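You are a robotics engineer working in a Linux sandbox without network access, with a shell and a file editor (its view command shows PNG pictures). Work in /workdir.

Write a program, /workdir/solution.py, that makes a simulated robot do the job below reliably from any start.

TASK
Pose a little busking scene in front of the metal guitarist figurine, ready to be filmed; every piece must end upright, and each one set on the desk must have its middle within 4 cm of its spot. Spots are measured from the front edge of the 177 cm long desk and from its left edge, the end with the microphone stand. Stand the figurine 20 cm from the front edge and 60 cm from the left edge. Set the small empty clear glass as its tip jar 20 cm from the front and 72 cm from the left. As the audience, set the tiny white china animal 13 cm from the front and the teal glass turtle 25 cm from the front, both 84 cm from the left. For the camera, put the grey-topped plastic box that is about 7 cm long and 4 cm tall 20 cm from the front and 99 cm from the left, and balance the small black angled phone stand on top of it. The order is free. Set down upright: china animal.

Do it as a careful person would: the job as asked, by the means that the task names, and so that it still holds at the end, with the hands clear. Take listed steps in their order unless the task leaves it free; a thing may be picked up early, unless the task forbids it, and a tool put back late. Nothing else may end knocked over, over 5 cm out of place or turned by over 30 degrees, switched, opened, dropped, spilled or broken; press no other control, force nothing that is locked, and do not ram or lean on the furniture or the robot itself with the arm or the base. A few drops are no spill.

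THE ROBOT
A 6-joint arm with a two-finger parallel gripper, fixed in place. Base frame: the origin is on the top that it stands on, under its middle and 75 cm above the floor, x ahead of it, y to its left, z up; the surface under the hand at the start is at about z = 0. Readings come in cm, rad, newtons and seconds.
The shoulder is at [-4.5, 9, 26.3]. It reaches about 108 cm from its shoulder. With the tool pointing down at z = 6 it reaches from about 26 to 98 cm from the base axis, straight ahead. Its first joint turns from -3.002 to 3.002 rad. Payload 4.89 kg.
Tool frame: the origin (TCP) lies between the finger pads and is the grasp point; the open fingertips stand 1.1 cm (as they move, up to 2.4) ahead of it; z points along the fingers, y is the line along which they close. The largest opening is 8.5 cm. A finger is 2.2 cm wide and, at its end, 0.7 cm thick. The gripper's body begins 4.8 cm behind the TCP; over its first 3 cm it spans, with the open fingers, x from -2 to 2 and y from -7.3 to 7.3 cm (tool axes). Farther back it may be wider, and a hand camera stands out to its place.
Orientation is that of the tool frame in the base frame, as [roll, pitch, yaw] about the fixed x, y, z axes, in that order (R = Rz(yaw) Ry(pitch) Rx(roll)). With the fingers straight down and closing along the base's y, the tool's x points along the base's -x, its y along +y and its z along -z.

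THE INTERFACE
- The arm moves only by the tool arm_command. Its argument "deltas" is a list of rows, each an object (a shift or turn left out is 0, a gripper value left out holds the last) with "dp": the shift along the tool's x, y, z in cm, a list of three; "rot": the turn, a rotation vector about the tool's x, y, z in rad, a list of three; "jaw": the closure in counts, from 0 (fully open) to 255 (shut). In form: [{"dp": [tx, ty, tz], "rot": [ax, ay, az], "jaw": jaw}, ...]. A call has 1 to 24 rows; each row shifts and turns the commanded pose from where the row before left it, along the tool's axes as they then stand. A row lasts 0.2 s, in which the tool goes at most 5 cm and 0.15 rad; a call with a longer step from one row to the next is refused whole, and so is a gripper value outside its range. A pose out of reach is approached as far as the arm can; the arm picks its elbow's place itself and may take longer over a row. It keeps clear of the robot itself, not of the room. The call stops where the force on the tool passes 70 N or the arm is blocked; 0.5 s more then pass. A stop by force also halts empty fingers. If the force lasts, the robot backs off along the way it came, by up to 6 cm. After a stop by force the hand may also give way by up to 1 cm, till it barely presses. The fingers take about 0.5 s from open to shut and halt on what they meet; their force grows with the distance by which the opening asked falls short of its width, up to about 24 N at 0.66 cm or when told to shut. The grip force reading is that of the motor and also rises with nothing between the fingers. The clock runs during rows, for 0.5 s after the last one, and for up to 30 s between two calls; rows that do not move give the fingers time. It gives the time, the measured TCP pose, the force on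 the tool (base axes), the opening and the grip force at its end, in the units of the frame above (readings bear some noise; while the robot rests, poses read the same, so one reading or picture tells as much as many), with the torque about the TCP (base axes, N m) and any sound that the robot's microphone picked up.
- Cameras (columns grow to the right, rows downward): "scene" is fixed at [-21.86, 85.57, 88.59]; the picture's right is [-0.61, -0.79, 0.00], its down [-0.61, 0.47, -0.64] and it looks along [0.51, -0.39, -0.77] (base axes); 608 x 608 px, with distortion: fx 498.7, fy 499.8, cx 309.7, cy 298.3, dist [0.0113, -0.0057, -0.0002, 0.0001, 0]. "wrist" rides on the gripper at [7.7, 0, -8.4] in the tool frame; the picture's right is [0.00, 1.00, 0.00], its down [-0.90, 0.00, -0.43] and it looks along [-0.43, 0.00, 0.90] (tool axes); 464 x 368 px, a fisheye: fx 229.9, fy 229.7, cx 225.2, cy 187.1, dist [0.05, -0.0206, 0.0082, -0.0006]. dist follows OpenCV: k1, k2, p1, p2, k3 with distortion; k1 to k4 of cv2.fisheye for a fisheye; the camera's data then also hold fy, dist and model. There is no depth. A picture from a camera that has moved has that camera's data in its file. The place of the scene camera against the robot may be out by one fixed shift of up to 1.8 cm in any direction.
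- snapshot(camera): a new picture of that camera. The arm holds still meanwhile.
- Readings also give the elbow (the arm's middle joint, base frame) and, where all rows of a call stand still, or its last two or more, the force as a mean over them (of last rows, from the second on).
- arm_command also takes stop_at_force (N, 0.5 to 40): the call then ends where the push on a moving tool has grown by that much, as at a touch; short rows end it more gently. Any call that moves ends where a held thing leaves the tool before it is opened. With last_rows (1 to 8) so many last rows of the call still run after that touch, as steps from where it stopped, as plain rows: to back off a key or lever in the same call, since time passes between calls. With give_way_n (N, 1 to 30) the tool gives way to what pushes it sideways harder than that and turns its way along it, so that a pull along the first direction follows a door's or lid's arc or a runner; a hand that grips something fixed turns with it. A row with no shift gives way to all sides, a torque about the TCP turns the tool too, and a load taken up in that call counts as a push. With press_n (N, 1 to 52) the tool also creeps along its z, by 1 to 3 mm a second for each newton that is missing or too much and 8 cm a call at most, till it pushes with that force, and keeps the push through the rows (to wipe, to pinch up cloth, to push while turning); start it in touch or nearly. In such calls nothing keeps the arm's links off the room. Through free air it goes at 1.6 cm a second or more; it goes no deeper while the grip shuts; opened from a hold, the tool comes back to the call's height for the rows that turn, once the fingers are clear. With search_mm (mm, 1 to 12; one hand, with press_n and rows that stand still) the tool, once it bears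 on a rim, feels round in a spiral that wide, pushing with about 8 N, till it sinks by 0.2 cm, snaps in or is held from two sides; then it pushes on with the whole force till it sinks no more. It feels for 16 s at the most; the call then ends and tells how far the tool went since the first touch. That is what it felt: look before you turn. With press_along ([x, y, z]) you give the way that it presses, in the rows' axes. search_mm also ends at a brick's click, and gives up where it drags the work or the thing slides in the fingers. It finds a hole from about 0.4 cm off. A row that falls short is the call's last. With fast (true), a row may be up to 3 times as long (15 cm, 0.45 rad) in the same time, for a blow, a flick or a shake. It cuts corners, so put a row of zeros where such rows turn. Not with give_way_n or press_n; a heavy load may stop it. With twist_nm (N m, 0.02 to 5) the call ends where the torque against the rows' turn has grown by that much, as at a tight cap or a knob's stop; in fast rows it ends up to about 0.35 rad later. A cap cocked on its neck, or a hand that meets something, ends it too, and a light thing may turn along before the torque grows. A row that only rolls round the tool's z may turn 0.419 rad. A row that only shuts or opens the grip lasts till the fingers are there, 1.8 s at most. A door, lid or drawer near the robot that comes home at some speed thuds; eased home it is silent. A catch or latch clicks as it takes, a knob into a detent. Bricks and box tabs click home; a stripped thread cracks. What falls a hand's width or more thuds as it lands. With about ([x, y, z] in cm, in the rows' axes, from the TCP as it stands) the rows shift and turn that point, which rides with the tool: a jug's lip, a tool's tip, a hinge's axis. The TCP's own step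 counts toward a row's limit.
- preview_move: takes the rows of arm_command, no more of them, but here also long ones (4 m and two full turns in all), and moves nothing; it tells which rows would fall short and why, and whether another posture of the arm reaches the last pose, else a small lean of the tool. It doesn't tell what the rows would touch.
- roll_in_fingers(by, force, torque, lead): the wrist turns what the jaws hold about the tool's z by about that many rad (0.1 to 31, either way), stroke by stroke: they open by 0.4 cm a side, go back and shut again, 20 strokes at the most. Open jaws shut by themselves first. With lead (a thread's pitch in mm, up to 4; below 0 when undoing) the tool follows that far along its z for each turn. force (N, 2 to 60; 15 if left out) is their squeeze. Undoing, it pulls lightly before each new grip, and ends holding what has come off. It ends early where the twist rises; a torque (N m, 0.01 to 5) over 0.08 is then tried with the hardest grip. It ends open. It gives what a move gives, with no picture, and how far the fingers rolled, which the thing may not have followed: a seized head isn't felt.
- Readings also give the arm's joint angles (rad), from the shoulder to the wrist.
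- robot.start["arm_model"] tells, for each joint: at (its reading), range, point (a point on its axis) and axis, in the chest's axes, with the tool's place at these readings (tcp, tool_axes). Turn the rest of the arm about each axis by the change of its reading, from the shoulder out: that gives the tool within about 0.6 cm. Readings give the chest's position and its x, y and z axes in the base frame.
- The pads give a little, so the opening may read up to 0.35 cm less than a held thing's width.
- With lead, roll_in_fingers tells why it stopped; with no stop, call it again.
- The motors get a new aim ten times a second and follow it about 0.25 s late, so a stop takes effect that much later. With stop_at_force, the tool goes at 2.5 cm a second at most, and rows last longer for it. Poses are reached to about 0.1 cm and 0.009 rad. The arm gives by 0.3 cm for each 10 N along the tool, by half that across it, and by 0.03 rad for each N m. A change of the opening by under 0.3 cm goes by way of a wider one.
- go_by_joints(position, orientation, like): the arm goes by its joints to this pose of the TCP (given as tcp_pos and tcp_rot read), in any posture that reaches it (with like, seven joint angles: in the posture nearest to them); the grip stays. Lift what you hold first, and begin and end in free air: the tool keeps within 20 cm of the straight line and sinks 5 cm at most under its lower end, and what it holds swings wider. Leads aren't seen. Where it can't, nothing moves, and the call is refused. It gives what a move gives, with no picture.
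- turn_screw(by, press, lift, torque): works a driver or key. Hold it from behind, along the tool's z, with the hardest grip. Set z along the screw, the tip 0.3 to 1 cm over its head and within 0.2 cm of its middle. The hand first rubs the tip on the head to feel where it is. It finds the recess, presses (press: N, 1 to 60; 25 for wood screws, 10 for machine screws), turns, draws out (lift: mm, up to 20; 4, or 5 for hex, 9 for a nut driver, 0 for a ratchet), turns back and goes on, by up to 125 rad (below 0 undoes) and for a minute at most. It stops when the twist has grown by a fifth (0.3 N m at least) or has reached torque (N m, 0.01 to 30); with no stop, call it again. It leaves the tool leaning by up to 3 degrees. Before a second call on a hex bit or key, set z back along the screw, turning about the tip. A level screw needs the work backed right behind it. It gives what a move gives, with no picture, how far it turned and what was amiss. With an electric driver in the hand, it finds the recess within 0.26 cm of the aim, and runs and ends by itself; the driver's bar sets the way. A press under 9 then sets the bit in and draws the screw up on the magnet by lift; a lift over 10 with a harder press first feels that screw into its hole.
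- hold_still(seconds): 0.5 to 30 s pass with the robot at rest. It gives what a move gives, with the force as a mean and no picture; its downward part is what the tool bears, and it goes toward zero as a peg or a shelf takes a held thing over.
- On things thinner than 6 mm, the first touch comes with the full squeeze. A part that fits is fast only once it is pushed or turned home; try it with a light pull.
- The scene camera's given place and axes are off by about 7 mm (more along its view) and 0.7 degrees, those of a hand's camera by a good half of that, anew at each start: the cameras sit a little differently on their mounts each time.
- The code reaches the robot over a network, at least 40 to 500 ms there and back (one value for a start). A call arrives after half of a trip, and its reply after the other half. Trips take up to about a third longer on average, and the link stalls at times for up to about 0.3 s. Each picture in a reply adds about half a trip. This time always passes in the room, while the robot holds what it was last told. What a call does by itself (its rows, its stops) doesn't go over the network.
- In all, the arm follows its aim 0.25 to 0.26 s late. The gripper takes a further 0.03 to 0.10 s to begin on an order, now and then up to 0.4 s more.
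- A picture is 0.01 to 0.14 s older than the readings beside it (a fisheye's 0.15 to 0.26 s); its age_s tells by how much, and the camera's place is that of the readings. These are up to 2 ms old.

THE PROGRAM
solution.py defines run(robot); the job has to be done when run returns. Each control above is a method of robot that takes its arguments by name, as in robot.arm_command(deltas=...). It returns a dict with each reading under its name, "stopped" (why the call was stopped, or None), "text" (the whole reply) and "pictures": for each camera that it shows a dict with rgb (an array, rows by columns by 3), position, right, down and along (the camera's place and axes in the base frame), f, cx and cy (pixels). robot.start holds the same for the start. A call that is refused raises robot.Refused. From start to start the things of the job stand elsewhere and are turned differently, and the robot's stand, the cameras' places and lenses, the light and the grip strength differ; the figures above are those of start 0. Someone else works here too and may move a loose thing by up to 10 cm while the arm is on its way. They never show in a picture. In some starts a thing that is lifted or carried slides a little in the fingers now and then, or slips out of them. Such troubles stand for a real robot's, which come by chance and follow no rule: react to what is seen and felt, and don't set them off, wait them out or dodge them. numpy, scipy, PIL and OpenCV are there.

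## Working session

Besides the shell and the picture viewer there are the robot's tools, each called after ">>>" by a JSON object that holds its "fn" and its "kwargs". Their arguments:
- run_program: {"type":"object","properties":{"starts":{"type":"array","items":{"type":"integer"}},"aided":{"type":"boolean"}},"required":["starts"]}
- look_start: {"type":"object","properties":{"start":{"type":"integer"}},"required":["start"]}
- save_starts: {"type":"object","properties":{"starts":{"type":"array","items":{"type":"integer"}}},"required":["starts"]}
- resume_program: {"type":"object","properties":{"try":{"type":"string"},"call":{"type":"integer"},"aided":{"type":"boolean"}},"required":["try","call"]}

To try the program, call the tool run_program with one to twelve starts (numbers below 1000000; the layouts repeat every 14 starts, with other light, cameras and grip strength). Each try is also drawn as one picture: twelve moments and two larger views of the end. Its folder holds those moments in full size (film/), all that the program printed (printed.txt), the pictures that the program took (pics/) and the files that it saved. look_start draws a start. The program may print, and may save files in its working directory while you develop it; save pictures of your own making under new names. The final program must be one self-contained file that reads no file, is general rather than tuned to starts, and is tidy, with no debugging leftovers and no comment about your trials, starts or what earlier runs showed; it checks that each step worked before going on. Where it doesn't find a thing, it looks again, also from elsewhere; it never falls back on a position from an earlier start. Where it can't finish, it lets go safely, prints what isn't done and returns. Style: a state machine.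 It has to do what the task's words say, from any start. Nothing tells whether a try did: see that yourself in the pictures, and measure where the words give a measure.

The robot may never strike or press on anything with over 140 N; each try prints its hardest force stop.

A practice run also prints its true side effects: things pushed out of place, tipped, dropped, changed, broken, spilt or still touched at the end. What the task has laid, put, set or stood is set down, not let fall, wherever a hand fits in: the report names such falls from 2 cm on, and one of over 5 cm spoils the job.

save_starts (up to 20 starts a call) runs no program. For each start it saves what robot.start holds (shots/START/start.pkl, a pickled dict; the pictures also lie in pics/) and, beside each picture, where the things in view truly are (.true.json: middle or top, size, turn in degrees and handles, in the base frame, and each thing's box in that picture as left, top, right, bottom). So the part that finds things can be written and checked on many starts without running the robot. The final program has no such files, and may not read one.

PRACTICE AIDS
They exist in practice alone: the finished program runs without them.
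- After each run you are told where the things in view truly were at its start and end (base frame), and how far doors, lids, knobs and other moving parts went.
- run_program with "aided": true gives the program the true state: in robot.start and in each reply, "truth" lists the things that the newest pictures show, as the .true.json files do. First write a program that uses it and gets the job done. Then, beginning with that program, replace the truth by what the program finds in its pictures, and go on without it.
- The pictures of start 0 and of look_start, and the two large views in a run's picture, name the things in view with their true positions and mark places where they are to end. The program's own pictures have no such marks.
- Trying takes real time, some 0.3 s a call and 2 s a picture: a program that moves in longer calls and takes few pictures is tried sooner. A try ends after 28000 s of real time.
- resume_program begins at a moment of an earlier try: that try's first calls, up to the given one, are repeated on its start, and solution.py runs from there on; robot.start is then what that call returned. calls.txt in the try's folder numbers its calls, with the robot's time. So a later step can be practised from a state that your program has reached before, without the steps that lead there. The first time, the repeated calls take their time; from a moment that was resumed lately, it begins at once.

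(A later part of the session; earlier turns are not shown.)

```bash
cd /workdir; cat src/90_job.py
```

```text
# ---------------------------------------------------------------- the state machine

MAX_TRIES = 10
FREE_SPEED, CARRY_SPEED = 4.5, 2.0      # cm a row


class State(Enum):
    FIND_FRONT = auto()
    FIND_LEFT = auto()
    SURVEY = auto()
    CHOOSE = auto()
    SEARCH = auto()
    STUDY = auto()
    REACH = auto()
    APPROACH = auto()
    GRASP = auto()
    LIFT = auto()
    CARRY = auto()
    SET_DOWN = auto()
    RELEASE = auto()
    REVIEW = auto()
    RECOVER = auto()
    FINISH = auto()
    DONE = auto()


class Job:
    """Each state is the method of its name: it does one step, checks it and returns the next state."""

    def __init__(self, robot):
        self.arm = Arm(robot)
        self.scene = Scene(self.arm)
        self.thing = self.plan = self.grip = self.asked = None
        self.start, self.to_park, self.reviewed = self.arm.aim, False, False
        self.resume, self.troubles, self.wariness = State.FIND_FRONT, 0, 0.0

    def run(self):
        state = State.FIND_FRONT
        while state is not State.DONE:
            try:
                state = getattr(self, state.name.lower())()
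            except Trouble as trouble:
                print(f"{state.name.lower()}: {trouble}")
                self.troubles += 1
                state = State.DONE if state is State.FINISH else State.RECOVER

    # -- shared moves

    def empty_route(self, pose, opening=FULL_OPENING):
        return self.scene.obstacles().route(self.arm.aim, pose, hand_balls(opening), 2.0 + self.wariness)

    def travel(self, legs, speed):
        for poses in legs:
            if self.arm.follow(poses, speed):
                self.wariness = min(self.wariness + 1.0, 3.0)
                self.arm.slide(-2 * unit(place(poses[-1] - poses[0]) + 1e-6 * Z), 0.5, stop_at_force=8)
                raise Trouble("the move was stopped on its way")

    def look(self, stations):
        """A picture from each eye toward its target, as far as the arm gets there."""
        if self.arm.opening < FULL_OPENING - 0.3:
            self.rise()
            self.arm.set_opening(FULL_OPENING)
        views = []
        for eye, target in np.array(stations, float):
            poses = self.scene.obstacles().viewpoints(eye, target, hand_balls(FULL_OPENING))
            legs = next(filter(self.arm.approves, filter(None, map(self.empty_route, poses[:4]))), None)
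            if legs:
                self.travel(legs, FREE_SPEED)
                views.append(self.scene.picture())
        return views

    def rise(self):
        """Draws the hand back along its fingers till it has room to open."""
        poses = self.arm.aim @ shift(np.outer([0, 3, 6, 9, 12], -Z))
        room = self.scene.obstacles().clearance(poses, hand_balls(FULL_OPENING), 1.5)
        if np.argmax(room) > 0:
            self.arm.slide(place(poses[np.argmax(room)] - poses[0]), 1.5)

    # -- finding the desk and the things

    def find_front(self):
        """Looks all round from where the hand starts; each further time from a little nearer the robot."""
        arm, scene, under_hand = self.arm, self.scene, place(self.start) * [1, 1, 0]
        station = shift(6 * self.troubles * unit(arm.base - under_hand)) @ self.start
        for spin in (0, 90, 180, 270):
            poses = arm.line(arm.aim, station @ turn(Z, spin))
            if poses is not None:
                self.travel([poses], FREE_SPEED)
                scene.picture()
        scene.calibrate()
        frame = scene.front_frame(under_hand)
        if frame is None:
            raise Trouble("the desk's front edge is not to be seen")
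        scene.adopt_frame(frame)
        self.resume = State.FIND_LEFT
        return State.FIND_LEFT

    def find_left(self):
        base, front = self.arm.base[0], 14 - 4 * self.troubles
        self.look([((base - left, front, 45), (base - left - aside, 18, 0))
                   for left, aside in ((30, 0), (44, 0), (58, 0), (72, 8), (86, 16))])
        self.scene.calibrate()
        frame = self.scene.corner_frame()
        if frame is None:
            raise Trouble("the desk's left edge is not to be seen")
        self.scene.adopt_frame(frame)
        self.resume = State.SURVEY
        return State.SURVEY

    def survey(self):
        """Maps the desk and the shelf and looks for all the things."""
        scene, again = self.scene, self.resume is State.CHOOSE
        first = len(scene.views) if again else 0
        self.look([((u, v, 45), (u, v + 2, 0)) for v in (14, 34)[not again:] for u in (58, 72, 86, 100, 114)]
                  + [((u, v, z), (u - 6, 74, 28)) for u, v, z in ((104, 46, 56), (93, 48, 48), (82, 46, 56),
                                                                  (71, 48, 48), (62, 42, 56), (58, 36, 47))])
        scene.calibrate()
        views = scene.views[first:]
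        for thing in scene.things:
            if not thing.shelved and thing.pose is None:
                scene.find(thing, views)
        scene.scan(views, 20, 0.6, lambda points: np.linalg.norm((points - self.arm.base)[:, :2], axis=1) > 12)
        for thing in scene.things:
            thing.studied = False
            if thing.shelved and thing.pose is None:
                scene.find(thing, views)
        self.resume = State.CHOOSE
        return State.CHOOSE

    def choose(self):
        """Lost things come first, then those on the desk from left to right, then those on the shelf."""
        scene = self.scene
        left = [thing for thing in sorted(scene.things, key=lambda thing: (thing.shelved, thing.spot[0]))
                if not scene.is_placed(thing) and thing.tries < MAX_TRIES]
        lost = [thing for thing in left if thing.pose is None]
        if not scene.is_placed(scene.named("box")):
            left = [thing for thing in left if thing.name != "phone stand"]
        if not lost and not left:
            return State.FINISH if self.reviewed else State.REVIEW
        self.reviewed, self.thing = False, (lost + left)[0]
        if lost:
            return State.SEARCH
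        thing = self.thing
        self.to_park = thing.support > 10 and not thing.upright
        return State.REACH if thing.studied or thing.upright and thing.support < 10 else State.STUDY

    def search(self):
        """Looks for a thing round the place where it last was; failing that, everywhere."""
        thing = self.thing
        if thing.last_pose is not None:
            last = place(thing.last_pose)
            if last[2] > 10:
                self.scene.find(thing, self.look_closely(last + 1.5 * Z), last, 12)
            if thing.pose is None:
                below = np.array([last[0], min(last[1], 50), 0])
                eyes = below + 10 * toward([0, 90, 180, 270]) + (thing.height + 26) * Z
                self.scene.find(thing, self.look([(eye, below) for eye in eyes]), below, 16)
        if thing.pose is not None:
            return State.CHOOSE
        thing.tries += 2
        return State.SURVEY

    def look_closely(self, target):
        """Pictures of a place on the shelf from before it, or of one on the desk from all round."""
        offsets = 9 * toward(np.arange(0, 360, 60)) + (15 + self.thing.radius) * Z
        if target[2] > 10:
            offsets = (14, -9, 25), (7, -9, 25), (0, -9, 25), (-6, -9, 25), (-2, -15, 18), (5, -15, 18), (12, -15, 18)
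        return self.look([(target + offset, target) for offset in offsets])

    def study(self):
        """Looks at a thing from near by and maps its surroundings finely."""
        scene, thing, target = self.scene, self.thing, self.thing.centre
        views = self.look_closely(target)
        scene.calibrate()
        scene.find(thing, views, target, 4)
        if thing.pose is not None:
            scene.scan(views, 13, 0.3, lambda points: np.linalg.norm(points - target, axis=1) < 20)
            scene.drop_specks(thing)
            thing.studied = True
        return State.CHOOSE

    # -- moving one thing

    def carry_route(self, start, plan):
        return self.scene.obstacles(self.thing).route(start, plan.raised(plan.put), plan.load, 1.2 + self.wariness)

    def reach(self):
        """Plans the whole move, brings the hand before the thing and looks whether all is still as planned."""
        arm, scene, thing = self.arm, self.scene, self.thing
        thing.tries += 1
        self.rise()
        goals = scene.parking(thing) if self.to_park else scene.goals(thing)
        for plan in plans_for(thing, *goals, scene.obstacles(thing, thing.support), scene.obstacles(thing)):
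            onward = self.carry_route(plan.raised(plan.pick), plan)
            legs = onward and self.empty_route(plan.pick @ shift(-STANDOFF * Z), plan.opening)
            if legs and arm.approves([*legs, plan.pick[None], *onward, plan.put[None]]):
                break
        else:
            return self.make_room()
        self.plan = plan
        arm.set_opening(plan.opening)
        self.travel(legs, FREE_SPEED)
        return State.APPROACH if self.still_as_planned() else State.CHOOSE

    def still_as_planned(self):
        if self.scene.unchanged(self.scene.picture(), self.thing):
            self.plan.pick = self.thing.pose @ self.plan.grasp
            return True
        print(f"something near the {self.thing.name} is no longer where it was")
        return False

    def approach(self):
        """Brings the fingertips to just before the thing and takes a last look."""
        arm, thing, grasp = self.arm, self.thing, self.plan.grasp
        short = tip_ahead(self.plan.opening) + 0.8 - apply(np.linalg.inv(grasp), thing.corners)[:, 2].min()
        self.feel_toward(self.plan.pick @ shift(-min(short, STANDOFF - 1) * Z), 0.5)
        if self.still_as_planned():
            return State.GRASP
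        arm.slide((short - STANDOFF) * arm.aim[:3, 2], 1.5)
        return State.CHOOSE

    def feel_toward(self, pose, speed):
        """Moves in gently, first sideways onto the line of the fingers; it counts as there if it all but gets there."""
        arm = self.arm
        way, ahead = place(pose - arm.pose), pose[:3, 2]
        path = shift([0 * Z, way - 0.8 * (way @ ahead) * ahead, way]) @ arm.aim
        if arm.follow(path, speed, stop_at_force=4) and np.linalg.norm(place(pose - arm.pose)) > 0.35:
            self.thing.failed += (self.plan.grasp,)
            self.back_out()
            raise Trouble(f"the fingers met something on their way to the {self.thing.name}")

    def make_room(self):
        """With no way to move a thing, parks the one that is in its way or else looks at it anew."""
        thing = self.thing
        print(f"there is no room to move the {thing.name}")

        def apart(other):
            return min(np.linalg.norm(other.centre[:2] - where) for where in (thing.centre[:2], thing.spot))

        near = [other for other in self.scene.known(thing)
                if apart(other) < 11 and not self.scene.is_placed(other) and other.tries < MAX_TRIES]
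        if near and not self.to_park:
            self.thing, self.to_park = min(near, key=apart), True
            return State.REACH
        return State.STUDY

    def grasp(self):
        """Closes in small steps till the fingers halt on the thing."""
        arm, thing, plan = self.arm, self.thing, self.plan
        self.feel_toward(plan.pick, 0.3)
        for self.asked in np.maximum(plan.width - thing.squeeze - np.array([0, 0.35, 0.7]), 0.4):
            arm.set_opening(self.asked, 0.35)
            if arm.opening > self.asked + 0.5 * thing.squeeze:
                break
        self.grip = arm.opening
        if not self.holding or abs(self.grip - plan.width) > 0.8:
            thing.failed += (plan.grasp,)
            self.back_out()
            raise Trouble(f"the fingers did not close on the {thing.name} as they should")
        return State.LIFT

    def back_out(self):
        """Opens and leaves along the fingers; where the thing now is has to be seen anew."""
        held, self.grip = self.grip is not None, None
        if held:
            self.arm.set_opening(self.plan.opening, 0.6)
        self.scene.lose(self.thing, self.arm.aim @ np.linalg.inv(self.plan.grasp) if held else None)
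        self.arm.slide(-STANDOFF * self.arm.aim[:3, 2], 1.5)

    @property
    def holding(self):
        return self.grip is not None and self.arm.opening > self.asked + 0.1

    def lift(self):
        arm, plan = self.arm, self.plan
        stopped = arm.slide(place(plan.raised(plan.pick) - plan.pick), 0.4, stop_at_force=15)
        if stopped or not self.holding or arm.opening < self.grip - 0.25:
            if self.holding:
                arm.slide(place(plan.pick - arm.pose), 0.3, stop_at_force=2.5)
            self.back_out()
            raise Trouble(f"the {self.thing.name} did not come up with the hand")
        return State.CARRY

    def carry(self):
        legs = self.carry_route(self.arm.aim, self.plan)
        if legs is None:
            raise Trouble(f"there is no way to carry the {self.thing.name}")
        for poses in legs:
            stopped = self.arm.follow(poses, CARRY_SPEED)
            if not self.holding:
                self.arm.hold_still(1.0)
                self.back_out()
                raise Trouble(f"the {self.thing.name} slipped out of the fingers")
            if stopped:
                raise Trouble(f"the {self.thing.name} met something on its way")
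        self.thing.pose = self.arm.pose @ np.linalg.inv(self.plan.grasp)
        if not self.spot_is_ready():
            raise Trouble(f"the spot for the {self.thing.name} is no longer ready")
        return State.SET_DOWN

    def spot_is_ready(self):
        """Looks from over the spot whether something has been moved, and if so whether that matters."""
        scene, thing, plan, view = self.scene, self.thing, self.plan, self.scene.picture()
        if scene.unchanged(view, held=thing) or plan.put is plan.pick:
            return True
        for other in scene.things:
            if other.pose is None and other.last_pose is not None:
                scene.find(other, [view], place(other.last_pose), 12)
        clear = scene.obstacles(thing).distance(plan.raised(plan.put), plan.load, 1.0) > 0.2
        box, over = scene.named("box"), plan.put @ np.linalg.inv(plan.grasp)
        return clear and (place(over)[2] < 3 or box.upright and np.linalg.norm(place(over - box.pose)[:2]) < 1)

    def set_down(self):
        arm, put = self.arm, self.plan.put
        path = np.stack([arm.aim, shift(0.6 * Z) @ put, shift(-0.9 * Z) @ put])
        touched = arm.follow(path, 0.2, stop_at_force=2.5)
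        if self.holding and not touched:
            arm.slide((LIFT + 0.9) * Z, 0.5)
            raise Trouble(f"nothing was felt under the {self.thing.name}")
        return State.RELEASE

    def release(self):
        arm, thing = self.arm, self.thing
        thing.pose, thing.studied, thing.alarms = self.plan.put @ np.linalg.inv(self.plan.grasp), False, 0
        arm.set_opening(self.plan.opening, 0.4)
        self.grip = None
        if arm.slide(-STANDOFF * arm.aim[:3, 2], 1.2):
            raise Trouble(f"the hand was stopped as it left the {thing.name}")
        self.scene.unchanged(self.scene.picture(), thing)
        return State.CHOOSE

    # -- endings

    def review(self):
        views = self.look([((u, v, 38), (u, 20, 3)) for u, v in ((100, 12), (90, 30), (78, 10), (66, 28))])
        for thing in self.scene.known():
            if thing.support < 10:
                self.scene.find(thing, views, place(thing.pose), 5)
        self.reviewed = True
        return State.CHOOSE

    def recover(self):
        """Takes a held thing back to where it came from, or failing that sets it down right below."""
        if self.holding and self.plan.put is not self.plan.pick:
            self.plan.put = self.plan.pick
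            return State.CARRY
        if self.grip is not None:
            if self.holding:
                self.arm.slide(-place(self.arm.aim)[2] * Z, 0.3, stop_at_force=2.5)
            self.back_out()
        return self.resume if self.troubles < (25 if self.resume is State.CHOOSE else 4) else State.FINISH

    def finish(self):
        undone = [thing.name for thing in self.scene.things if not self.scene.is_placed(thing)]
        print(f"not done: {', '.join(undone)}" if undone else "the scene is set")
        if self.resume is State.CHOOSE:
            self.rise()
        return State.DONE


def run(robot):
    Job(robot).run()
```

```bash
cd /workdir; cat src/00_head.py src/10_geometry.py src/20_arm.py src/30_camera.py
```

```text
from copy import copy
from dataclasses import dataclass
from enum import Enum, auto
from functools import cached_property, lru_cache
from itertools import combinations, product

import cv2
import numpy as np
from scipy import ndimage
from scipy.optimize import least_squares
from scipy.spatial import ConvexHull, cKDTree
from scipy.spatial.transform import Rotation, Slerp

DESK_LENGTH = 177.0
CAMERA_PLACE = np.array([7.7, 0.0, -8.4])       # in the tool frame
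BEST_SIGHT = np.array([-0.15, 0.0, 0.989])      # the part of the picture above the fingers, in the tool frame
OPEN_AIR = np.array([85.0, 25.0, 40.0])         # well above the scene that is to be built
STANDOFF = 8.0                                  # the hand's last straight run toward a thing
LIFT = 1.6                                      # things are carried this low
SURE = 0.42                                     # the share of a thing's outline that must show in the pictures

# ---------------------------------------------------------------- geometry

X, Y, Z = np.eye(3)


def unit(v):
    v = np.asarray(v, float)
    return v / np.linalg.norm(v, axis=-1, keepdims=True)


def dot(a, b):
    return np.sum(a * b, axis=-1)


def ramp(x, zero, one):
    return np.clip((x - zero) / (one - zero), 0, 1)


def shift(v):
    """Poses are 4x4 matrices; this one only shifts."""
    v = np.asarray(v, float)
    pose = np.tile(np.eye(4), v.shape[:-1] + (1, 1))
    pose[..., :3, 3] = v
    return pose


def turn(axis, degrees):
    vec = np.radians(np.asarray(degrees, float))[..., None] * np.asarray(axis, float)
    pose = np.tile(np.eye(4), vec.shape[:-1] + (1, 1))
    pose[..., :3, :3] = Rotation.from_rotvec(vec.reshape(-1, 3)).as_matrix().reshape(vec.shape[:-1] + (3, 3))
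    return pose


def place(pose):
    return pose[..., :3, 3]


def apply(pose, points):
    """Points (n, 3) moved by one pose or by each of many."""
    return np.asarray(points, float) @ np.swapaxes(pose[..., :3, :3], -1, -2) + place(pose)[..., None, :]


def heading_of(v):
    return np.degrees(np.arctan2(v[..., 1], v[..., 0]))


def toward(heading):
    return turn(Z, heading)[..., :3, 0]


def tool_pose(position, heading, lean=0.0):
    """Fingers down, their tips leant toward the heading; the camera is on the side away from the heading."""
    return shift(position) @ turn(Z, heading) @ turn(Y, 180.0 - np.asarray(lean, float))


def spread(a, b, step):
    """Evenly spaced points from a to b, at most a step apart."""
    a, b = np.asarray(a, float), np.asarray(b, float)
    return np.linspace(a, b, int(np.ceil(np.linalg.norm(b - a) / step)) + 1)


def lattice(*axes):
    return np.stack(np.meshgrid(*axes, indexing="ij"), -1).reshape(-1, len(axes)).astype(float)


def thinned(points, cell):
    """One mean point for each occupied cell."""
    if len(points) == 0:
        return points
    _, index, count = np.unique(np.floor(points / cell), axis=0, return_inverse=True, return_counts=True)
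    return np.stack([np.bincount(index.ravel(), column) for column in points.T], 1) / count[:, None]


# ---------------------------------------------------------------- the arm

FULL_OPENING = 8.5
LINK_RADIUS = 6.0


class Trouble(Exception):
    """A step did not work out; the state machine decides what follows."""


def tip_ahead(opening):
    """How far the fingertips stand ahead of the TCP: the fingers swing on 5.7 cm links."""
    return np.sqrt(5.7 ** 2 - (opening / 2 - 0.55) ** 2) - 3.24


@lru_cache(maxsize=None)
def hand_balls(opening):
    """The hand as balls (x, y, z, radius) in the tool frame."""
    half, tip, shut = opening / 2, tip_ahead(opening), 1 - opening / FULL_OPENING
    bend = (6.3 - shut, -8.6 + 2 * shut)
    side = [(x, half + y, tip, 0.0) for x in (-1.1, 1.1) for y in (0.0, 0.7)]
    for start, end, across, radius in (
            ((half + 0.5, tip - 0.5), (half + 0.5, tip - 3.7), (-0.6, 0.0, 0.6), 0.5),
            ((half + 0.9, tip - 4.4), (half + 2.1, tip - 4.9), (-0.5, 0.5), 0.95),
            ((half + 2.1, tip - 4.9), bend, (-0.5, 0.5), 0.95),
            (bend, (3.2, -10.0), (0.0,), 1.2),
            ((half + 0.5, tip - 4.6), (1.3, -8.3), (-1.3, 1.3), 0.7)):
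        side += [(x, y, z, radius) for y, z in spread(start, end, 1.6 * radius) for x in across]
    side += [(0, 1.2, -6.3, 1.5), (0, 2.2, -8.8, 1.9), (-4.3, 1.0, -9.7, 1.3), (-4.3, 1.0, -11.7, 1.3)]
    side += [(2.8 * np.cos(a), 2.8 * np.sin(a), -11.2, 1.0) for a in np.radians([18, 54, 90, 126, 162])]
    middle = [(0, 0, z, 3.95) for z in (-13, -15.5, -18, -20.5)] + [(8.0, 0, -10.2, 2.0), (5.2, 0, -11.7, 1.0)]
    return np.vstack([side, np.array(side) * [1, -1, 1, 1], middle])


class Arm:
    """Moves the tool. Poses are given in the work frame, which becomes the desk's once that is known."""

    def __init__(self, robot):
        self.robot = robot
        self.reading = robot.start
        self.frame = np.eye(4)
        self.aim = self.pose
        model = robot.start["arm_model"]
        point, axis = np.array(model["point"]), np.array(model["axis"])
        self.pivot = np.array(robot.start["chest position"]) + point[0]
        self.upper = np.linalg.norm(np.cross(point[3] - point[1], axis[1]))
        self.fore = np.linalg.norm(np.cross(point[4] - point[3], axis[1]))
        self.side = (point[5] - point[0]) @ axis[1]
        self.wrist = (point[5] - point[6]) @ axis[5]
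        self.hand = (np.array(model["tcp"]) - point[5]) @ axis[6]
        self.limits = np.delete(np.array(model["range"]), 2, axis=0)

    def adopt_frame(self, frame):
        """Work from now on in a frame that is given in the present one."""
        self.frame = self.frame @ frame
        self.aim = np.linalg.inv(frame) @ self.aim

    @property
    def pose(self):
        pose = shift(self.reading["tcp_pos"])
        pose[:3, :3] = Rotation.from_euler("xyz", self.reading["tcp_rot"]).as_matrix()
        return np.linalg.inv(self.frame) @ pose

    @property
    def base(self):
        return apply(np.linalg.inv(self.frame), [self.pivot * [1, 1, 0]])[0]

    @property
    def opening(self):
        return self.reading["opening"]

    def posture(self, poses):
        """Joint angles, whether they are allowed, and points along the wrist and forearm, with the elbow up."""
        poses = self.frame @ poses
        x, z = poses[..., :3, 0], poses[..., :3, 2]
        centre = place(poses) - self.hand * z - self.pivot
        radius = np.hypot(centre[..., 0], centre[..., 1])
        swing = np.arctan2(centre[..., 1], centre[..., 0]) - np.arcsin(np.minimum(self.side / radius, 1))
        out = toward(np.degrees(swing))
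        left = np.cross(Z, out)
        link = unit(np.cross(z, left))
        knuckle = centre - self.wrist * link
        ahead, up = dot(knuckle, out), knuckle[..., 2]
        cosine = (ahead ** 2 + up ** 2 - self.upper ** 2 - self.fore ** 2) / (2 * self.upper * self.fore)
        bend = np.arccos(np.clip(cosine, -1, 1))
        lift = np.arctan2(ahead, up) - np.arctan2(self.fore * np.sin(bend), self.upper + self.fore * np.cos(bend))
        angles = np.stack([swing, lift, bend, lift + bend + np.arctan2(link[..., 2], dot(link, out)),
                           np.arccos(np.clip(dot(z, left), -1, 1)),
                           np.arctan2(dot(np.cross(x, link), z), -dot(link, x))], -1)
        allowed = np.all((angles > self.limits[:, 0] + 0.08) & (angles < self.limits[:, 1] - 0.08), -1)
        allowed &= (lift > -0.27) & (bend > 0.3) & (bend < 2.75) & (np.sin(angles[..., 4]) > 0.3) & (radius > 24)
        elbow = self.upper * (np.sin(lift)[..., None] * out + np.cos(lift)[..., None] * Z)
        inner = knuckle - self.side * left
        joints = np.stack([centre, knuckle, (knuckle + inner) / 2, inner, 0.8 * inner + 0.2 * elbow,
                           0.6 * inner + 0.4 * elbow], -2) + self.pivot
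        return angles, allowed, apply(np.linalg.inv(self.frame), joints.reshape(-1, 3)).reshape(joints.shape)

    def can_follow(self, poses):
        angles, allowed, _ = self.posture(poses)
        return bool(np.all(allowed[1:]) and np.all(np.abs(np.diff(angles, axis=0)) < 1.0))

    def line(self, start, end, step=1.0):
        """Poses along a straight line. The tool turns about the vertical whichever way its last joint allows."""
        x, y, z, w = Rotation.from_matrix(end[:3, :3] @ start[:3, :3].T).as_quat(canonical=True)
        short = np.degrees(2 * np.arctan2(z, w))
        rest = Rotation.from_matrix((turn(Z, -short) @ end)[:3, :3] @ start[:3, :3].T).as_rotvec(degrees=True)
        way = place(end) - place(start)
        for spin in (short, short - np.copysign(360, short)):
            length = max(np.linalg.norm(way), (abs(spin) + np.linalg.norm(rest)) / 2.0, 1e-6)
            part = np.linspace(0, 1, int(np.ceil(length / step)) + 1)
            poses = turn(Z, spin * part) @ turn(rest, part) @ start
            poses[:, :3, 3] = place(start) + part[:, None] * way
            if self.can_follow(poses):
                return poses
        return None

    def send(self, rows, **options):
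        """Runs rows of steps and returns whether they were cut short."""
        for first in range(0, len(rows), 24):
            try:
                self.reading = self.robot.arm_command(deltas=rows[first:first + 24], **options)
            except self.robot.Refused as refusal:
                self.aim = self.pose
                raise Trouble(f"a move was refused: {refusal}")
            if self.reading["stopped"] or any(key.startswith("out of reach") for key in self.reading):
                self.aim = self.pose
                return True
        return False

    def rows_through(self, poses):
        steps = np.linalg.inv(np.concatenate([self.aim[None], poses[:-1]])) @ poses
        return [{"dp": place(step).tolist(), "rot": Rotation.from_matrix(step[:3, :3]).as_rotvec().tolist()}
                for step in steps]

    def approves(self, legs):
        """Whether the robot itself finds that it can follow these legs without meeting its own body."""
        poses, corners = np.concatenate(legs), np.cumsum([len(leg) for leg in legs]) - 1
        between = np.linspace(0, len(poses) - 1, max(25 - len(corners), 2)).astype(int)[1:]
        try:
            answer = self.robot.preview_move(deltas=self.rows_through(poses[np.union1d(corners, between)])[:24])
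        except self.robot.Refused:
            return False
        return "would fall short" not in answer

    def follow(self, poses, speed, **options):
        """Follows closely spaced poses at up to `speed` cm a row, starting and ending gently."""
        steps = np.linalg.inv(poses[:-1]) @ poses[1:]
        turned = Rotation.from_matrix(steps[:, :3, :3]).magnitude()
        run = np.r_[0, np.cumsum(np.maximum(np.linalg.norm(place(steps), axis=1), turned * 32) + 1e-9)]
        paces = np.minimum(speed, 0.5 * 1.7 ** np.arange(400.0).clip(0, 10))
        count = next(n for n in range(1, 400) if np.minimum(paces[:n], paces[:n][::-1]).sum() >= run[-1] or n == 399)
        marks = np.cumsum(np.minimum(paces[:count], paces[:count][::-1]))
        marks = np.minimum(marks * run[-1] / marks[-1], run[-1])
        stops = shift(np.stack([np.interp(marks, run, column) for column in place(poses).T], 1))
        stops[:, :3, :3] = Slerp(run, Rotation.from_matrix(poses[:, :3, :3]))(marks).as_matrix()
        rows, self.aim = self.rows_through(stops), poses[-1]
        return self.send(rows + [{}, {}], **options)

    def slide(self, way, speed, **options):
        """Shifts the tool without turning it."""
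        return self.follow(np.stack([self.aim, shift(way) @ self.aim]), speed, **options)

    def hold_still(self, seconds):
        self.reading = self.robot.hold_still(seconds=seconds)

    def set_opening(self, opening, step=FULL_OPENING):
        """Moves the fingers, by about `step` a row."""
        widths = np.linspace(self.opening, opening, max(int(abs(opening - self.opening) / step), 1) + 1)[1:]
        self.send([{"jaw": float(np.interp(width, [0, 2.53, 5.2, FULL_OPENING], [255, 180, 100, 0]))}
                   for width in widths])


# ---------------------------------------------------------------- the wrist camera


def tones_of(rgb):
    """Brightness, redness and blueness as logarithms, so that light and shade leave the last two alone."""
    red, green, blue = np.moveaxis(np.log(np.float32(rgb) + 12), -1, 0)
    return np.stack([(red + 2 * green + blue) / 4, red - green, blue - green], -1)


class View:
    """One picture of the wrist camera. Its pose has the picture's right, down and along as its axes."""

    def __init__(self, picture, tool, opening):
        self.rgb = np.ascontiguousarray(picture["rgb"], np.uint8)
        self.tones = tones_of(self.rgb)
        self.focal = np.array([picture["f"], picture["fy"]])
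        self.centre = np.array([picture["cx"], picture["cy"]])
        self.bending = np.r_[np.array(picture["dist"])[::-1], 1.0]
        self.reported = shift(picture["position"])
        axes = np.array([picture["right"], picture["down"], picture["along"]]).T
        self.reported[:3, :3] = Rotation.from_matrix(axes).as_matrix()
        self.pose = self.reported
        self.usable = self.unblocked(tool, opening)

    def project(self, points):
        local = (points - place(self.pose)) @ self.pose[:3, :3]
        aside = np.hypot(local[..., 0], local[..., 1]) + 1e-9
        angle = np.minimum(np.arctan2(aside, local[..., 2]), 1.5)
        scale = angle * np.polyval(self.bending, angle * angle) / aside
        return local[..., :2] * scale[..., None] * self.focal + self.centre

    def rays(self, pixels):
        flat = (pixels - self.centre) / self.focal
        angle = radius = np.hypot(flat[..., :1], flat[..., 1:]) + 1e-9
        for _ in range(8):
            angle = radius / np.polyval(self.bending, angle * angle)
        return np.concatenate([flat / radius * np.sin(angle), np.cos(angle)], -1) @ self.pose[:3, :3].T

    def unblocked(self, tool, opening):
        """1 where the picture shows the room, 0 where it shows the hand or the rim of the lens."""
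        mask = np.zeros(self.rgb.shape[:2], np.uint8)
        cv2.circle(mask, self.centre.astype(int).tolist(), int(1.1 * self.focal[0]), 1, -1)
        balls = hand_balls(round(min(max(opening, 0.0), FULL_OPENING), 1))
        balls = balls[balls[:, 2] > -10]
        centres = apply(tool, balls[:, :3])
        sizes = (balls[:, 3] + 0.3) / np.linalg.norm(centres - place(self.pose), axis=1) * self.focal[0] + 4
        for pixel, size in zip(self.project(centres), sizes):
            cv2.circle(mask, pixel.astype(int).tolist(), int(size), 0, -1)
        lower = mask[len(mask) // 2:]
        lower[:] = np.minimum.accumulate(lower, axis=0)
        lower[-len(lower) // 3:] = 0
        return mask

    def sample(self, image, points):
        """The image where the points, given in rows and columns, appear; and whether they appear."""
        pixels = self.project(points).astype(np.float32)
        return (cv2.remap(image, pixels, None, cv2.INTER_LINEAR, borderMode=cv2.BORDER_REPLICATE),
                cv2.remap(self.usable, pixels, None, cv2.INTER_NEAREST) > 0)

    def without(self, things):
        """This view with the things painted out, so that stereo maps only what is round them."""
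        view, mask = copy(self), np.zeros_like(self.usable)
        for thing in things:
            for part in thing.parts:
                cv2.fillConvexPoly(mask, cv2.convexHull(np.int32(self.project(apply(thing.pose, part)))), 1)
        mask = cv2.dilate(mask, cv2.getStructuringElement(cv2.MORPH_ELLIPSE, (9, 9))) & self.usable
        view.rgb, view.usable = cv2.inpaint(self.rgb, mask, 3, cv2.INPAINT_TELEA), self.usable - mask
        return view


def mount_error(views):
    """How the camera sits on its mount: the one correction that makes rays to the same features meet."""
    finder, matcher, features, matches = cv2.SIFT_create(1200, contrastThreshold=0.02), cv2.BFMatcher(), [], []
    for view in views:
        keys, marks = finder.detectAndCompute(cv2.cvtColor(view.rgb, cv2.COLOR_RGB2GRAY), view.usable)
        if len(keys) > 10:
            rays = view.rays(np.array([key.pt for key in keys]) - 0.25) @ view.pose[:3, :3]
            features.append((view.reported, rays, marks))
    for (i, (pose_a, rays_a, marks_a)), (j, (pose_b, rays_b, marks_b)) in combinations(enumerate(features), 2):
        if 4 < np.linalg.norm(place(pose_a) - place(pose_b)) < 50:
            matches += [(i, j, *rays_a[best.queryIdx], *rays_b[best.trainIdx])
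                        for best, second in matcher.knnMatch(marks_a, marks_b, k=2)
                        if best.distance < 0.75 * second.distance]
    poses, matches = np.array([feature[0] for feature in features]), np.array(matches).reshape(-1, 8)

    def correction(x):
        return shift(x[:3]) @ turn(x[3:], 1.0)

    def misses(x):
        a, b = (poses @ correction(x))[matches[:, :2].T.astype(int)]
        ray_a, ray_b = dot(a[:, :3, :3], matches[:, None, 2:5]), dot(b[:, :3, :3], matches[:, None, 5:])
        across_a, across_b = np.cross(ray_a, place(a) - place(b)), np.cross(ray_b, place(a) - place(b))
        return views[0].focal[0] * dot(across_a, ray_b) / np.sqrt(dot(across_a, across_a) + dot(across_b, across_b))

    matches = matches[np.abs(misses(np.zeros(6))) < 8]
    return correction(least_squares(lambda x: np.r_[misses(x), x], np.zeros(6), loss="cauchy", f_scale=0.4).x)
```

```bash
cd /workdir; cat src/40_stereo.py src/45_desk.py src/50_things.py
```

```text
# ---------------------------------------------------------------- surfaces by stereo


class StereoPair:
    """Distances from two views, both redrawn so that each row is a plane through the two cameras."""

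    PER_RADIAN, COLUMNS, ROWS = 240.0, 540, 420

    def __init__(self, first, second, nearest):
        way = place(second.pose) - place(first.pose)
        base, ahead = np.linalg.norm(way), sum(view.pose[:3, :3] @ [0, -0.2, 1] for view in (first, second))
        down = unit(np.cross(ahead, way))
        self.eye, self.axes = place(first.pose), np.array([unit(way), down, np.cross(unit(way), down)]).T
        reach = 16 * int(self.PER_RADIAN * base / nearest / 16 + 1)
        along, around = np.meshgrid((np.arange(-reach, self.COLUMNS) - self.COLUMNS / 2) / self.PER_RADIAN,
                                    (np.arange(self.ROWS) - self.ROWS / 2) / self.PER_RADIAN)
        rays = np.dstack([np.sin(along), np.cos(along) * np.sin(around), np.cos(along) * np.cos(around)]) @ self.axes.T
        (left, seen_left), (right, seen_right) = [view.sample(view.rgb, place(view.pose) + rays)
                                                  for view in (first, second)]
        matcher = cv2.StereoSGBM_create(0, reach, 3, P1=200, P2=1600, disp12MaxDiff=1, uniquenessRatio=12,
                                        speckleWindowSize=40, speckleRange=1, mode=cv2.STEREO_SGBM_MODE_HH4)
        offset = matcher.compute(left, right) / 16.0
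        partner = (np.arange(offset.shape[1]) - offset).astype(int).clip(0, offset.shape[1] - 1)
        good = (offset > 8) & seen_left & np.take_along_axis(seen_right, partner, 1)
        parallax = np.maximum(offset, 1) / self.PER_RADIAN
        distance = np.where(good, base * np.cos(along - parallax) / np.sin(parallax), np.nan)
        self.distance = distance[:, reach:].astype(np.float32)
        self.points = (self.eye + rays * distance[..., None])[distance < 4 * nearest].astype(np.float32)

    def gaps(self, points):
        """How far behind each point this pair sees a surface; nan where it sees none."""
        x, y, z = ((points - self.eye) @ self.axes).T
        column = np.rint(np.arctan2(x, np.hypot(y, z)) * self.PER_RADIAN + self.COLUMNS / 2).astype(int)
        row = np.rint(np.arctan2(y, z) * self.PER_RADIAN + self.ROWS / 2).astype(int)
        inside = (column >= 0) & (column < self.COLUMNS) & (row >= 0) & (row < self.ROWS)
        return np.where(inside, self.distance[row * inside, column * inside] - np.sqrt(x * x + y * y + z * z), np.nan)


def scanned_surfaces(views, nearest, cell, wanted):
    """The wanted points of surfaces on which several pairs of the views agree."""
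    pairs = [StereoPair(a, b, nearest) for a, b in combinations(views, 2)
             if 0.35 < np.linalg.norm(place(a.pose) - place(b.pose)) / nearest < 1.3
             and a.pose[:3, 2] @ b.pose[:3, 2] > 0.5]
    points = np.vstack([np.empty((0, 3))] + [thinned(pair.points[wanted(pair.points)], cell) for pair in pairs])
    points = thinned(points, cell)
    for _ in range(3):
        agree, through, pull = np.zeros(len(points)), np.zeros(len(points)), np.zeros_like(points)
        for pair in pairs:
            gaps = pair.gaps(points)
            near = np.abs(gaps) < 2 * cell
            pull[near] += gaps[near, None] * unit(points[near] - pair.eye)
            agree += near
            through += gaps > 2 * cell
        points = (points + pull / np.maximum(agree, 1)[:, None])[(agree >= 3) & (agree > through)]
    return thinned(points, cell)


# ---------------------------------------------------------------- the desk's edges


def desk_picture(views, low, high, cell):
    """Points of the desk's plane, their tones as most views see them, and whether any view does."""
    xs, ys = np.arange(low[0], high[0], cell), np.arange(low[1], high[1], cell)
    ground = lattice(xs, ys, [0]).reshape(len(xs), len(ys), 3)
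    tones, seen = map(np.array, zip(*[view.sample(view.tones, ground) for view in views]))
    seen &= [np.linalg.norm(ground - place(view.pose), axis=-1) < 2.2 * place(view.pose)[2] for view in views]
    layers = np.ma.masked_array(tones, np.repeat(~seen[..., None], 3, -1))
    return ground, np.ma.median(layers, axis=0).filled(0), seen.any(0)


def desk_tone(views, base, under_hand):
    """The desk's usual tone, taken from the strip between the robot's stand and the hand."""
    out = unit(under_hand - base)
    along, across = lattice(spread([22], [np.linalg.norm(under_hand - base) + 4], 0.5)[:, 0], range(-4, 5)).T
    strip = (base + np.outer(along, out) + np.outer(across, np.cross(Z, out)))[None]
    return np.median(np.vstack([tones[seen] for tones, seen in (view.sample(view.tones, strip) for view in views)]), 0)


def longest_edge(views, tone, low, high, headings, origin, reach, cell=0.4):
    """The longest straight line, within reach of an origin, at which the desk's colour ends.

    Gives its outward normal, its distance from the origin and its length."""
    ground, tones, seen = desk_picture(views, low, high, cell)
    strange = np.linalg.norm(cv2.GaussianBlur(tones, None, 0.4 / cell)[..., 1:] - tone[1:], axis=-1)
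    strange = cv2.GaussianBlur(ramp(strange, 0.04, 0.1), None, 0.4 / cell)
    slopes = np.stack(np.gradient(strange, cell), -1)
    edgy = ndimage.minimum_filter(seen, int(3 / cell)) & (np.linalg.norm(slopes, axis=-1) > 0.02)
    slopes, points = slopes[edgy], ground[edgy] - origin
    best, count = (X, 0.0, 0.0), int(reach[1] / cell * 4)
    for normal in toward(headings):
        bins = np.rint(points @ normal / cell * 4).astype(int)
        near = (bins >= reach[0] / cell * 4) & (bins < count)
        sums = np.bincount(bins[near], slopes[near] @ normal[:2], count).astype(float)
        lengths = ndimage.gaussian_filter1d(sums, 1.6 / cell) * 5.6 * cell
        if lengths.max() > best[2]:
            best = (normal, np.argmax(lengths) * cell / 4, lengths.max())
    return best


# ---------------------------------------------------------------- the things


def egg(centre, radii, lowest=-90):
    """Corners on an ellipsoid, from the given latitude up."""
    angles = np.radians(lattice(np.arange(0, 360, 24), np.linspace(lowest, 90, 8)))
    ring = np.cos(angles[:, 1])
    sphere = np.c_[ring * np.cos(angles[:, 0]), ring * np.sin(angles[:, 0]), np.sin(angles[:, 1])]
    return np.unique(sphere.round(6), axis=0) * radii + centre


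def block(low, high):
    return lattice(*zip(low, high))


def rod(start, end, radius):
    return np.vstack([point + radius * np.vstack([np.eye(3), -np.eye(3)]) for point in (start, end)])


def hoop(radius, z):
    return radius * toward(np.arange(0, 360, 15)) + z * Z


def coolness(tones):
    return tones[..., 2] - tones[..., 1]


def looks_metal(beside, _):
    return np.maximum(ramp(coolness(beside), 0.05, 0.14), ramp(beside[..., 0], -0.15, -0.45))


def looks_clear(beside, _):
    return ramp(coolness(beside), 0.015, 0.075) * ramp(np.abs(beside[..., 0]), 0.5, 0.25)


def looks_grey(beside, overall):
    return ramp(coolness(beside), 0.07, 0.17) * ramp(beside[..., 0], -0.2, 0.2) * ramp(overall[..., 1], -0.3, -0.22)


def looks_black(beside, overall):
    return ramp(beside[..., 0], -0.3, -0.7) * ramp(overall[..., 1], 0.3, 0.1)


def looks_teal(_, overall):
    return ramp(overall[..., 1], -0.15, -0.27) * ramp(np.abs(overall[..., 2] - 0.1), 0.3, 0.15)


def looks_white(_, overall):
    return (ramp(overall[..., 0], -0.5, 0.0) * ramp(coolness(overall), 0.07, 0.14)
            * ramp(overall[..., 1], -0.28, -0.2))


def pad_contacts(points):
    """Where closing pads meet points that are given from between the fingertips, for each of many hands.

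    Gives the middle, the width and the fault of the grip: contacts that are askew, or at the edges of the pads."""
    x, y, z = np.moveaxis(points, -1, 0)
    within, sides = np.minimum(1.1 - np.abs(x), -z), np.array([y, -y])
    most, reach, least = (np.where(within > margin, sides, -9).max(-1) for margin in (-0.2, 0, 0.25))
    weights = np.exp(np.where(within > 0, sides - reach[..., None], -9) / 0.06)
    across, along, inside = (dot(weights, values) / weights.sum(-1) for values in (x, z, within))
    width, doubt = reach.sum(0), (most - least).max(0)
    skew = np.hypot(across[0] - across[1], along[0] - along[1]) / np.maximum(width, 0.1)
    fault = 4 * doubt + 5 * skew ** 2 + 3 * np.maximum(0.5 - inside, 0).sum(0)
    return (reach[0] - reach[1]) / 2, width, np.where((doubt < 0.45) & (skew < 0.9), fault, np.inf)


@dataclass(eq=False)
class Thing:
    """A thing of the job. Its frame has z up when it stands, with the origin in the face that it stands on."""
    name: str
    spot: tuple                 # cm from the desk's left and front edge
    parts: list                 # the corners of its convex parts
    look: object                # how much tones are its own, from how they differ from the desk beside and overall
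    blobs: list                 # heights and radii of the patches of its colour, as seen from above
    pinches: list               # points that go between the pads
    closings: tuple             # headings along which the fingers may close
    depths: tuple               # how far the fingertips may pass the pinch
    play: float = 2.2           # by how much the fingers are wider than the thing on their way in
    squeeze: float = 1.0        # by how much they are asked to close further than its width
    middle: tuple = (0, 0, 0)
    face: list = None           # the parts that have its colour, where not all do
    symmetry: int = 360         # the turn after which it looks the same
    shelved: bool = False       # whether it may also be on the shelf
    topples: bool = True        # whether it can rest on its side
    glimpse: float = 0.33       # the share of its outline that must show in one passing look
    pose: np.ndarray = None     # None while it is not known where the thing is
    last_pose: np.ndarray = None
    tries: int = 0
    alarms: int = 0             # how often a passing look has missed it
    studied: bool = False
    failed: tuple = ()          # the grasps that did not work

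    @cached_property
    def corners(self):
        return np.vstack(self.parts)

    @cached_property
    def points(self):
        shares = lattice(range(19), range(19))
        shares = np.c_[shares, 18 - shares.sum(1)][shares.sum(1) <= 18] / 18
        return thinned(np.vstack([(shares @ part[ConvexHull(part).simplices]).reshape(-1, 3)
                                  for part in self.parts]), min(0.4, self.height / 12))

    @cached_property
    def height(self):
        return self.corners[:, 2].max()

    @cached_property
    def heart(self):
        return self.points.mean(0)

    @cached_property
    def radius(self):
        return np.linalg.norm(self.corners - self.heart, axis=1).max()

    @cached_property
    def rests(self):
        """The turns that lay it on one of the sides on which it can rest."""
        tilt, spin = lattice(range(30, 181, 5), range(0, 360, 5)).T
        turns = turn(Y, tilt) @ turn(Z, spin)
        ups = turns[:, 2, :3]
        heights = ((self.heart - self.corners) @ ups.T).max(0)
        rests = []
        for index in np.argsort(heights):
            near = ups @ ups[index] > np.cos(np.radians(20))
            if heights[index] <= heights[near].min() and not near[rests].any() and ups[index, 2] < 0.8:
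                rests.append(index)
        return turns[rests]

    def grasps(self):
        """Tool poses that hold the thing as it now stands or lies, the widths that they hold, and their costs."""
        pinches, closings, depths = self.pinches, self.closings, self.depths
        if not self.upright:
            pinches, closings, depths = [*pinches, self.heart], range(0, 180, 6), (0.55, *depths)
        closing, lean = lattice(closings, range(-60, 61, 5 if self.shelved else 15)).T
        turns, found = tool_pose(0 * Z, heading_of(self.pose[:3, 1]) + closing, lean), []
        lowest, surface = self.support + 0.08 + 1.1 * np.abs(turns[:, 2, 0]), self.surface
        for (rank, pinch), depth, aside in product(enumerate(apply(self.pose, pinches)), set(depths),
                                                   np.linspace(-0.66, 0.66, 7) if self.height < 3 else (0,)):
            tips = shift(pinch) @ turns @ shift((aside, 0, depth))
            short = np.maximum(lowest - place(tips)[:, 2], 0) / -turns[:, 2, 2]
            tips = tips @ shift(np.outer(-short, Z))
            middle, width, fault = pad_contacts(apply(np.linalg.inv(tips), surface))
            good = np.isfinite(fault) & (depth - short > min(depths) - 0.17) & (width > 0.6) & (width < 7.5)
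            poses = tips[good] @ shift(np.outer(middle[good], Y) - np.outer(tip_ahead(width[good]), Z))
            costs = 0.3 * rank + 3 * (max(depths) - depth + short) + 3 * aside ** 2 + fault + width
            found += [(poses @ turn(Z, flip), width[good].round(1), costs[good]) for flip in (0, 180)]
        poses, widths, costs = map(np.concatenate, zip(*found))
        for failed in self.failed:
            costs += 2 * (dot(poses[:, :3, :3], (self.pose @ failed)[:3, :3]).sum(-1) > 2.95)
        return poses, widths, costs

    def opening_for(self, width):
        return min(round(width + self.play, 1), FULL_OPENING)

    @property
    def upright(self):
        return self.pose is not None and self.pose[2, 2] > 0.95

    @property
    def surface(self):
        return apply(self.pose, self.points)

    @property
    def support(self):
        """The height of what it rests on."""
        lowest = apply(self.pose, self.corners)[:, 2].min()
        return lowest if lowest > 1 else 0.0

    @property
    def centre(self):
        return apply(self.pose, [np.add(self.middle, self.height / 2 * Z)])[0]


def things_of_the_job():
    any_way = range(0, 180, 15)
    box = Thing(
        "box", (99, 20), look=looks_grey, blobs=[(4.1, 2.9)], symmetry=180, topples=False,
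        parts=[block((-3.3, -2.4, 0), (3.3, 2.4, 4.1))], face=[block((-3.3, -2.4, 3.9), (3.3, 2.4, 4.1))],
        pinches=[(0, 0, 2.6)], closings=(90,), depths=(1.0, 1.6))
    stand = Thing(
        "phone stand", (99, 20), look=looks_black, blobs=[(1.5, 2.3)],
        parts=[block((-2.2, -2, 0), (2.3, 2, 0.4)), block((2.0, -2, 0), (2.3, 2, 1.45)),
               np.vstack([block((0.4, -2, 0.4), (0.7, 2, 0.4)), block((-1.8, -2, 6.5), (-1.5, 2, 6.5))]),
               np.vstack([block((-2.2, -1.4, 0.4), (0.4, 1.4, 0.4)), block((-1.1, -1.4, 4.7), (-1, 1.4, 4.7))])],
        pinches=[(-0.6, 0, 3.8)], closings=(90,), depths=(1.2, 1.9))
    figurine = Thing(
        "guitarist figurine", (60, 20), middle=(0.7, -0.3, 0), look=looks_metal, blobs=[(0.3, 2.8), (16.3, 1.4)],
        parts=[block((-3.2, -2.2, 0), (3.1, 2.1, 0.3)), egg((0.2, -0.1, 16.1), 1.05),
               egg((0.2, -0.1, 16.9), (1.4, 1.4, 0.8), 0), rod((0.5, -0.3, 15.3), (1.4, 0, 8.2), 0.45),
               rod((0.9, 0.1, 8.7), (1.1, 0.4, 0.5), 0.4), rod((1.9, 0.1, 8.7), (-1.9, 0.1, 1.0), 0.25),
               rod((0.1, 0.1, 14.1), (-2.2, -0.6, 12.3), 0.25), rod((-2.4, -0.9, 11.8), (-2.3, -1.4, 9.6), 0.25),
               rod((1.2, 0, 14.4), (5, -0.6, 12.3), 0.35), rod((-1.4, -1.1, 7.7), (6.2, -1.3, 14.2), 0.25),
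               rod((-3.8, -1.0, 7.6), (0.8, -1.6, 8.4), 0.25), rod((-1.25, -0.8, 4.2), (0.4, -1.3, 9.2), 0.6)],
        pinches=[(0.2, -0.1, 16.8)], closings=any_way, depths=(2.3,), play=2.7)
    glass = Thing(
        "glass", (72, 20), look=looks_clear, blobs=[(1.8, 2.2)], symmetry=15,
        parts=[np.vstack([hoop(1.8, 0), hoop(2.4, 3.6)])],
        pinches=[(0, 0, 3.2)], closings=any_way, depths=(1.5, 2.2))
    turtle = Thing(
        "turtle", (84, 25), middle=(0.6, 0, 0), look=looks_teal, blobs=[(2.0, 4.0)], shelved=True, topples=False,
        parts=[egg((0, 0, 0.6), (4.9, 3.5, 4.6), 0), egg((5.85, 0, 1.9), (1.4, 0.8, 0.9))]
        + [egg((x, y, 0.6), (0.8, 0.7, 0.6)) for x in (-3.6, 3.6) for y in (-3.25, 3.25)],
        pinches=[(x, 0, 0.9) for x in (0, -0.4, 0.4)], closings=(90,), depths=(0.1, 0.35, 0.8), squeeze=2.3)
    animal = Thing(
        "china animal", (84, 13), look=looks_white, blobs=[(1.2, 1.0)], shelved=True,
        parts=[egg((-0.66, -0.12, 2.08), 0.71), egg((-0.38, 0.05, 0.88), (0.74, 0.74, 0.85)),
               egg((-1.05, -0.44, 0.39), 0.39), egg((0.52, -0.44, 0.49), 0.49), egg((1.03, 0.02, 0.57), 0.3),
               egg((0.3, -0.4, 1.27), 0.28), egg((-0.88, 0.26, 2.58), 0.25), egg((-0.22, -0.53, 1.98), 0.26)],
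        pinches=[(-0.66, -0.12, 2.08)], closings=range(0, 180, 6), depths=(0.55, 0.8, 1.05), play=0.9, squeeze=0.45,
        glimpse=0.13)
    return [box, stand, figurine, glass, turtle, animal]
```

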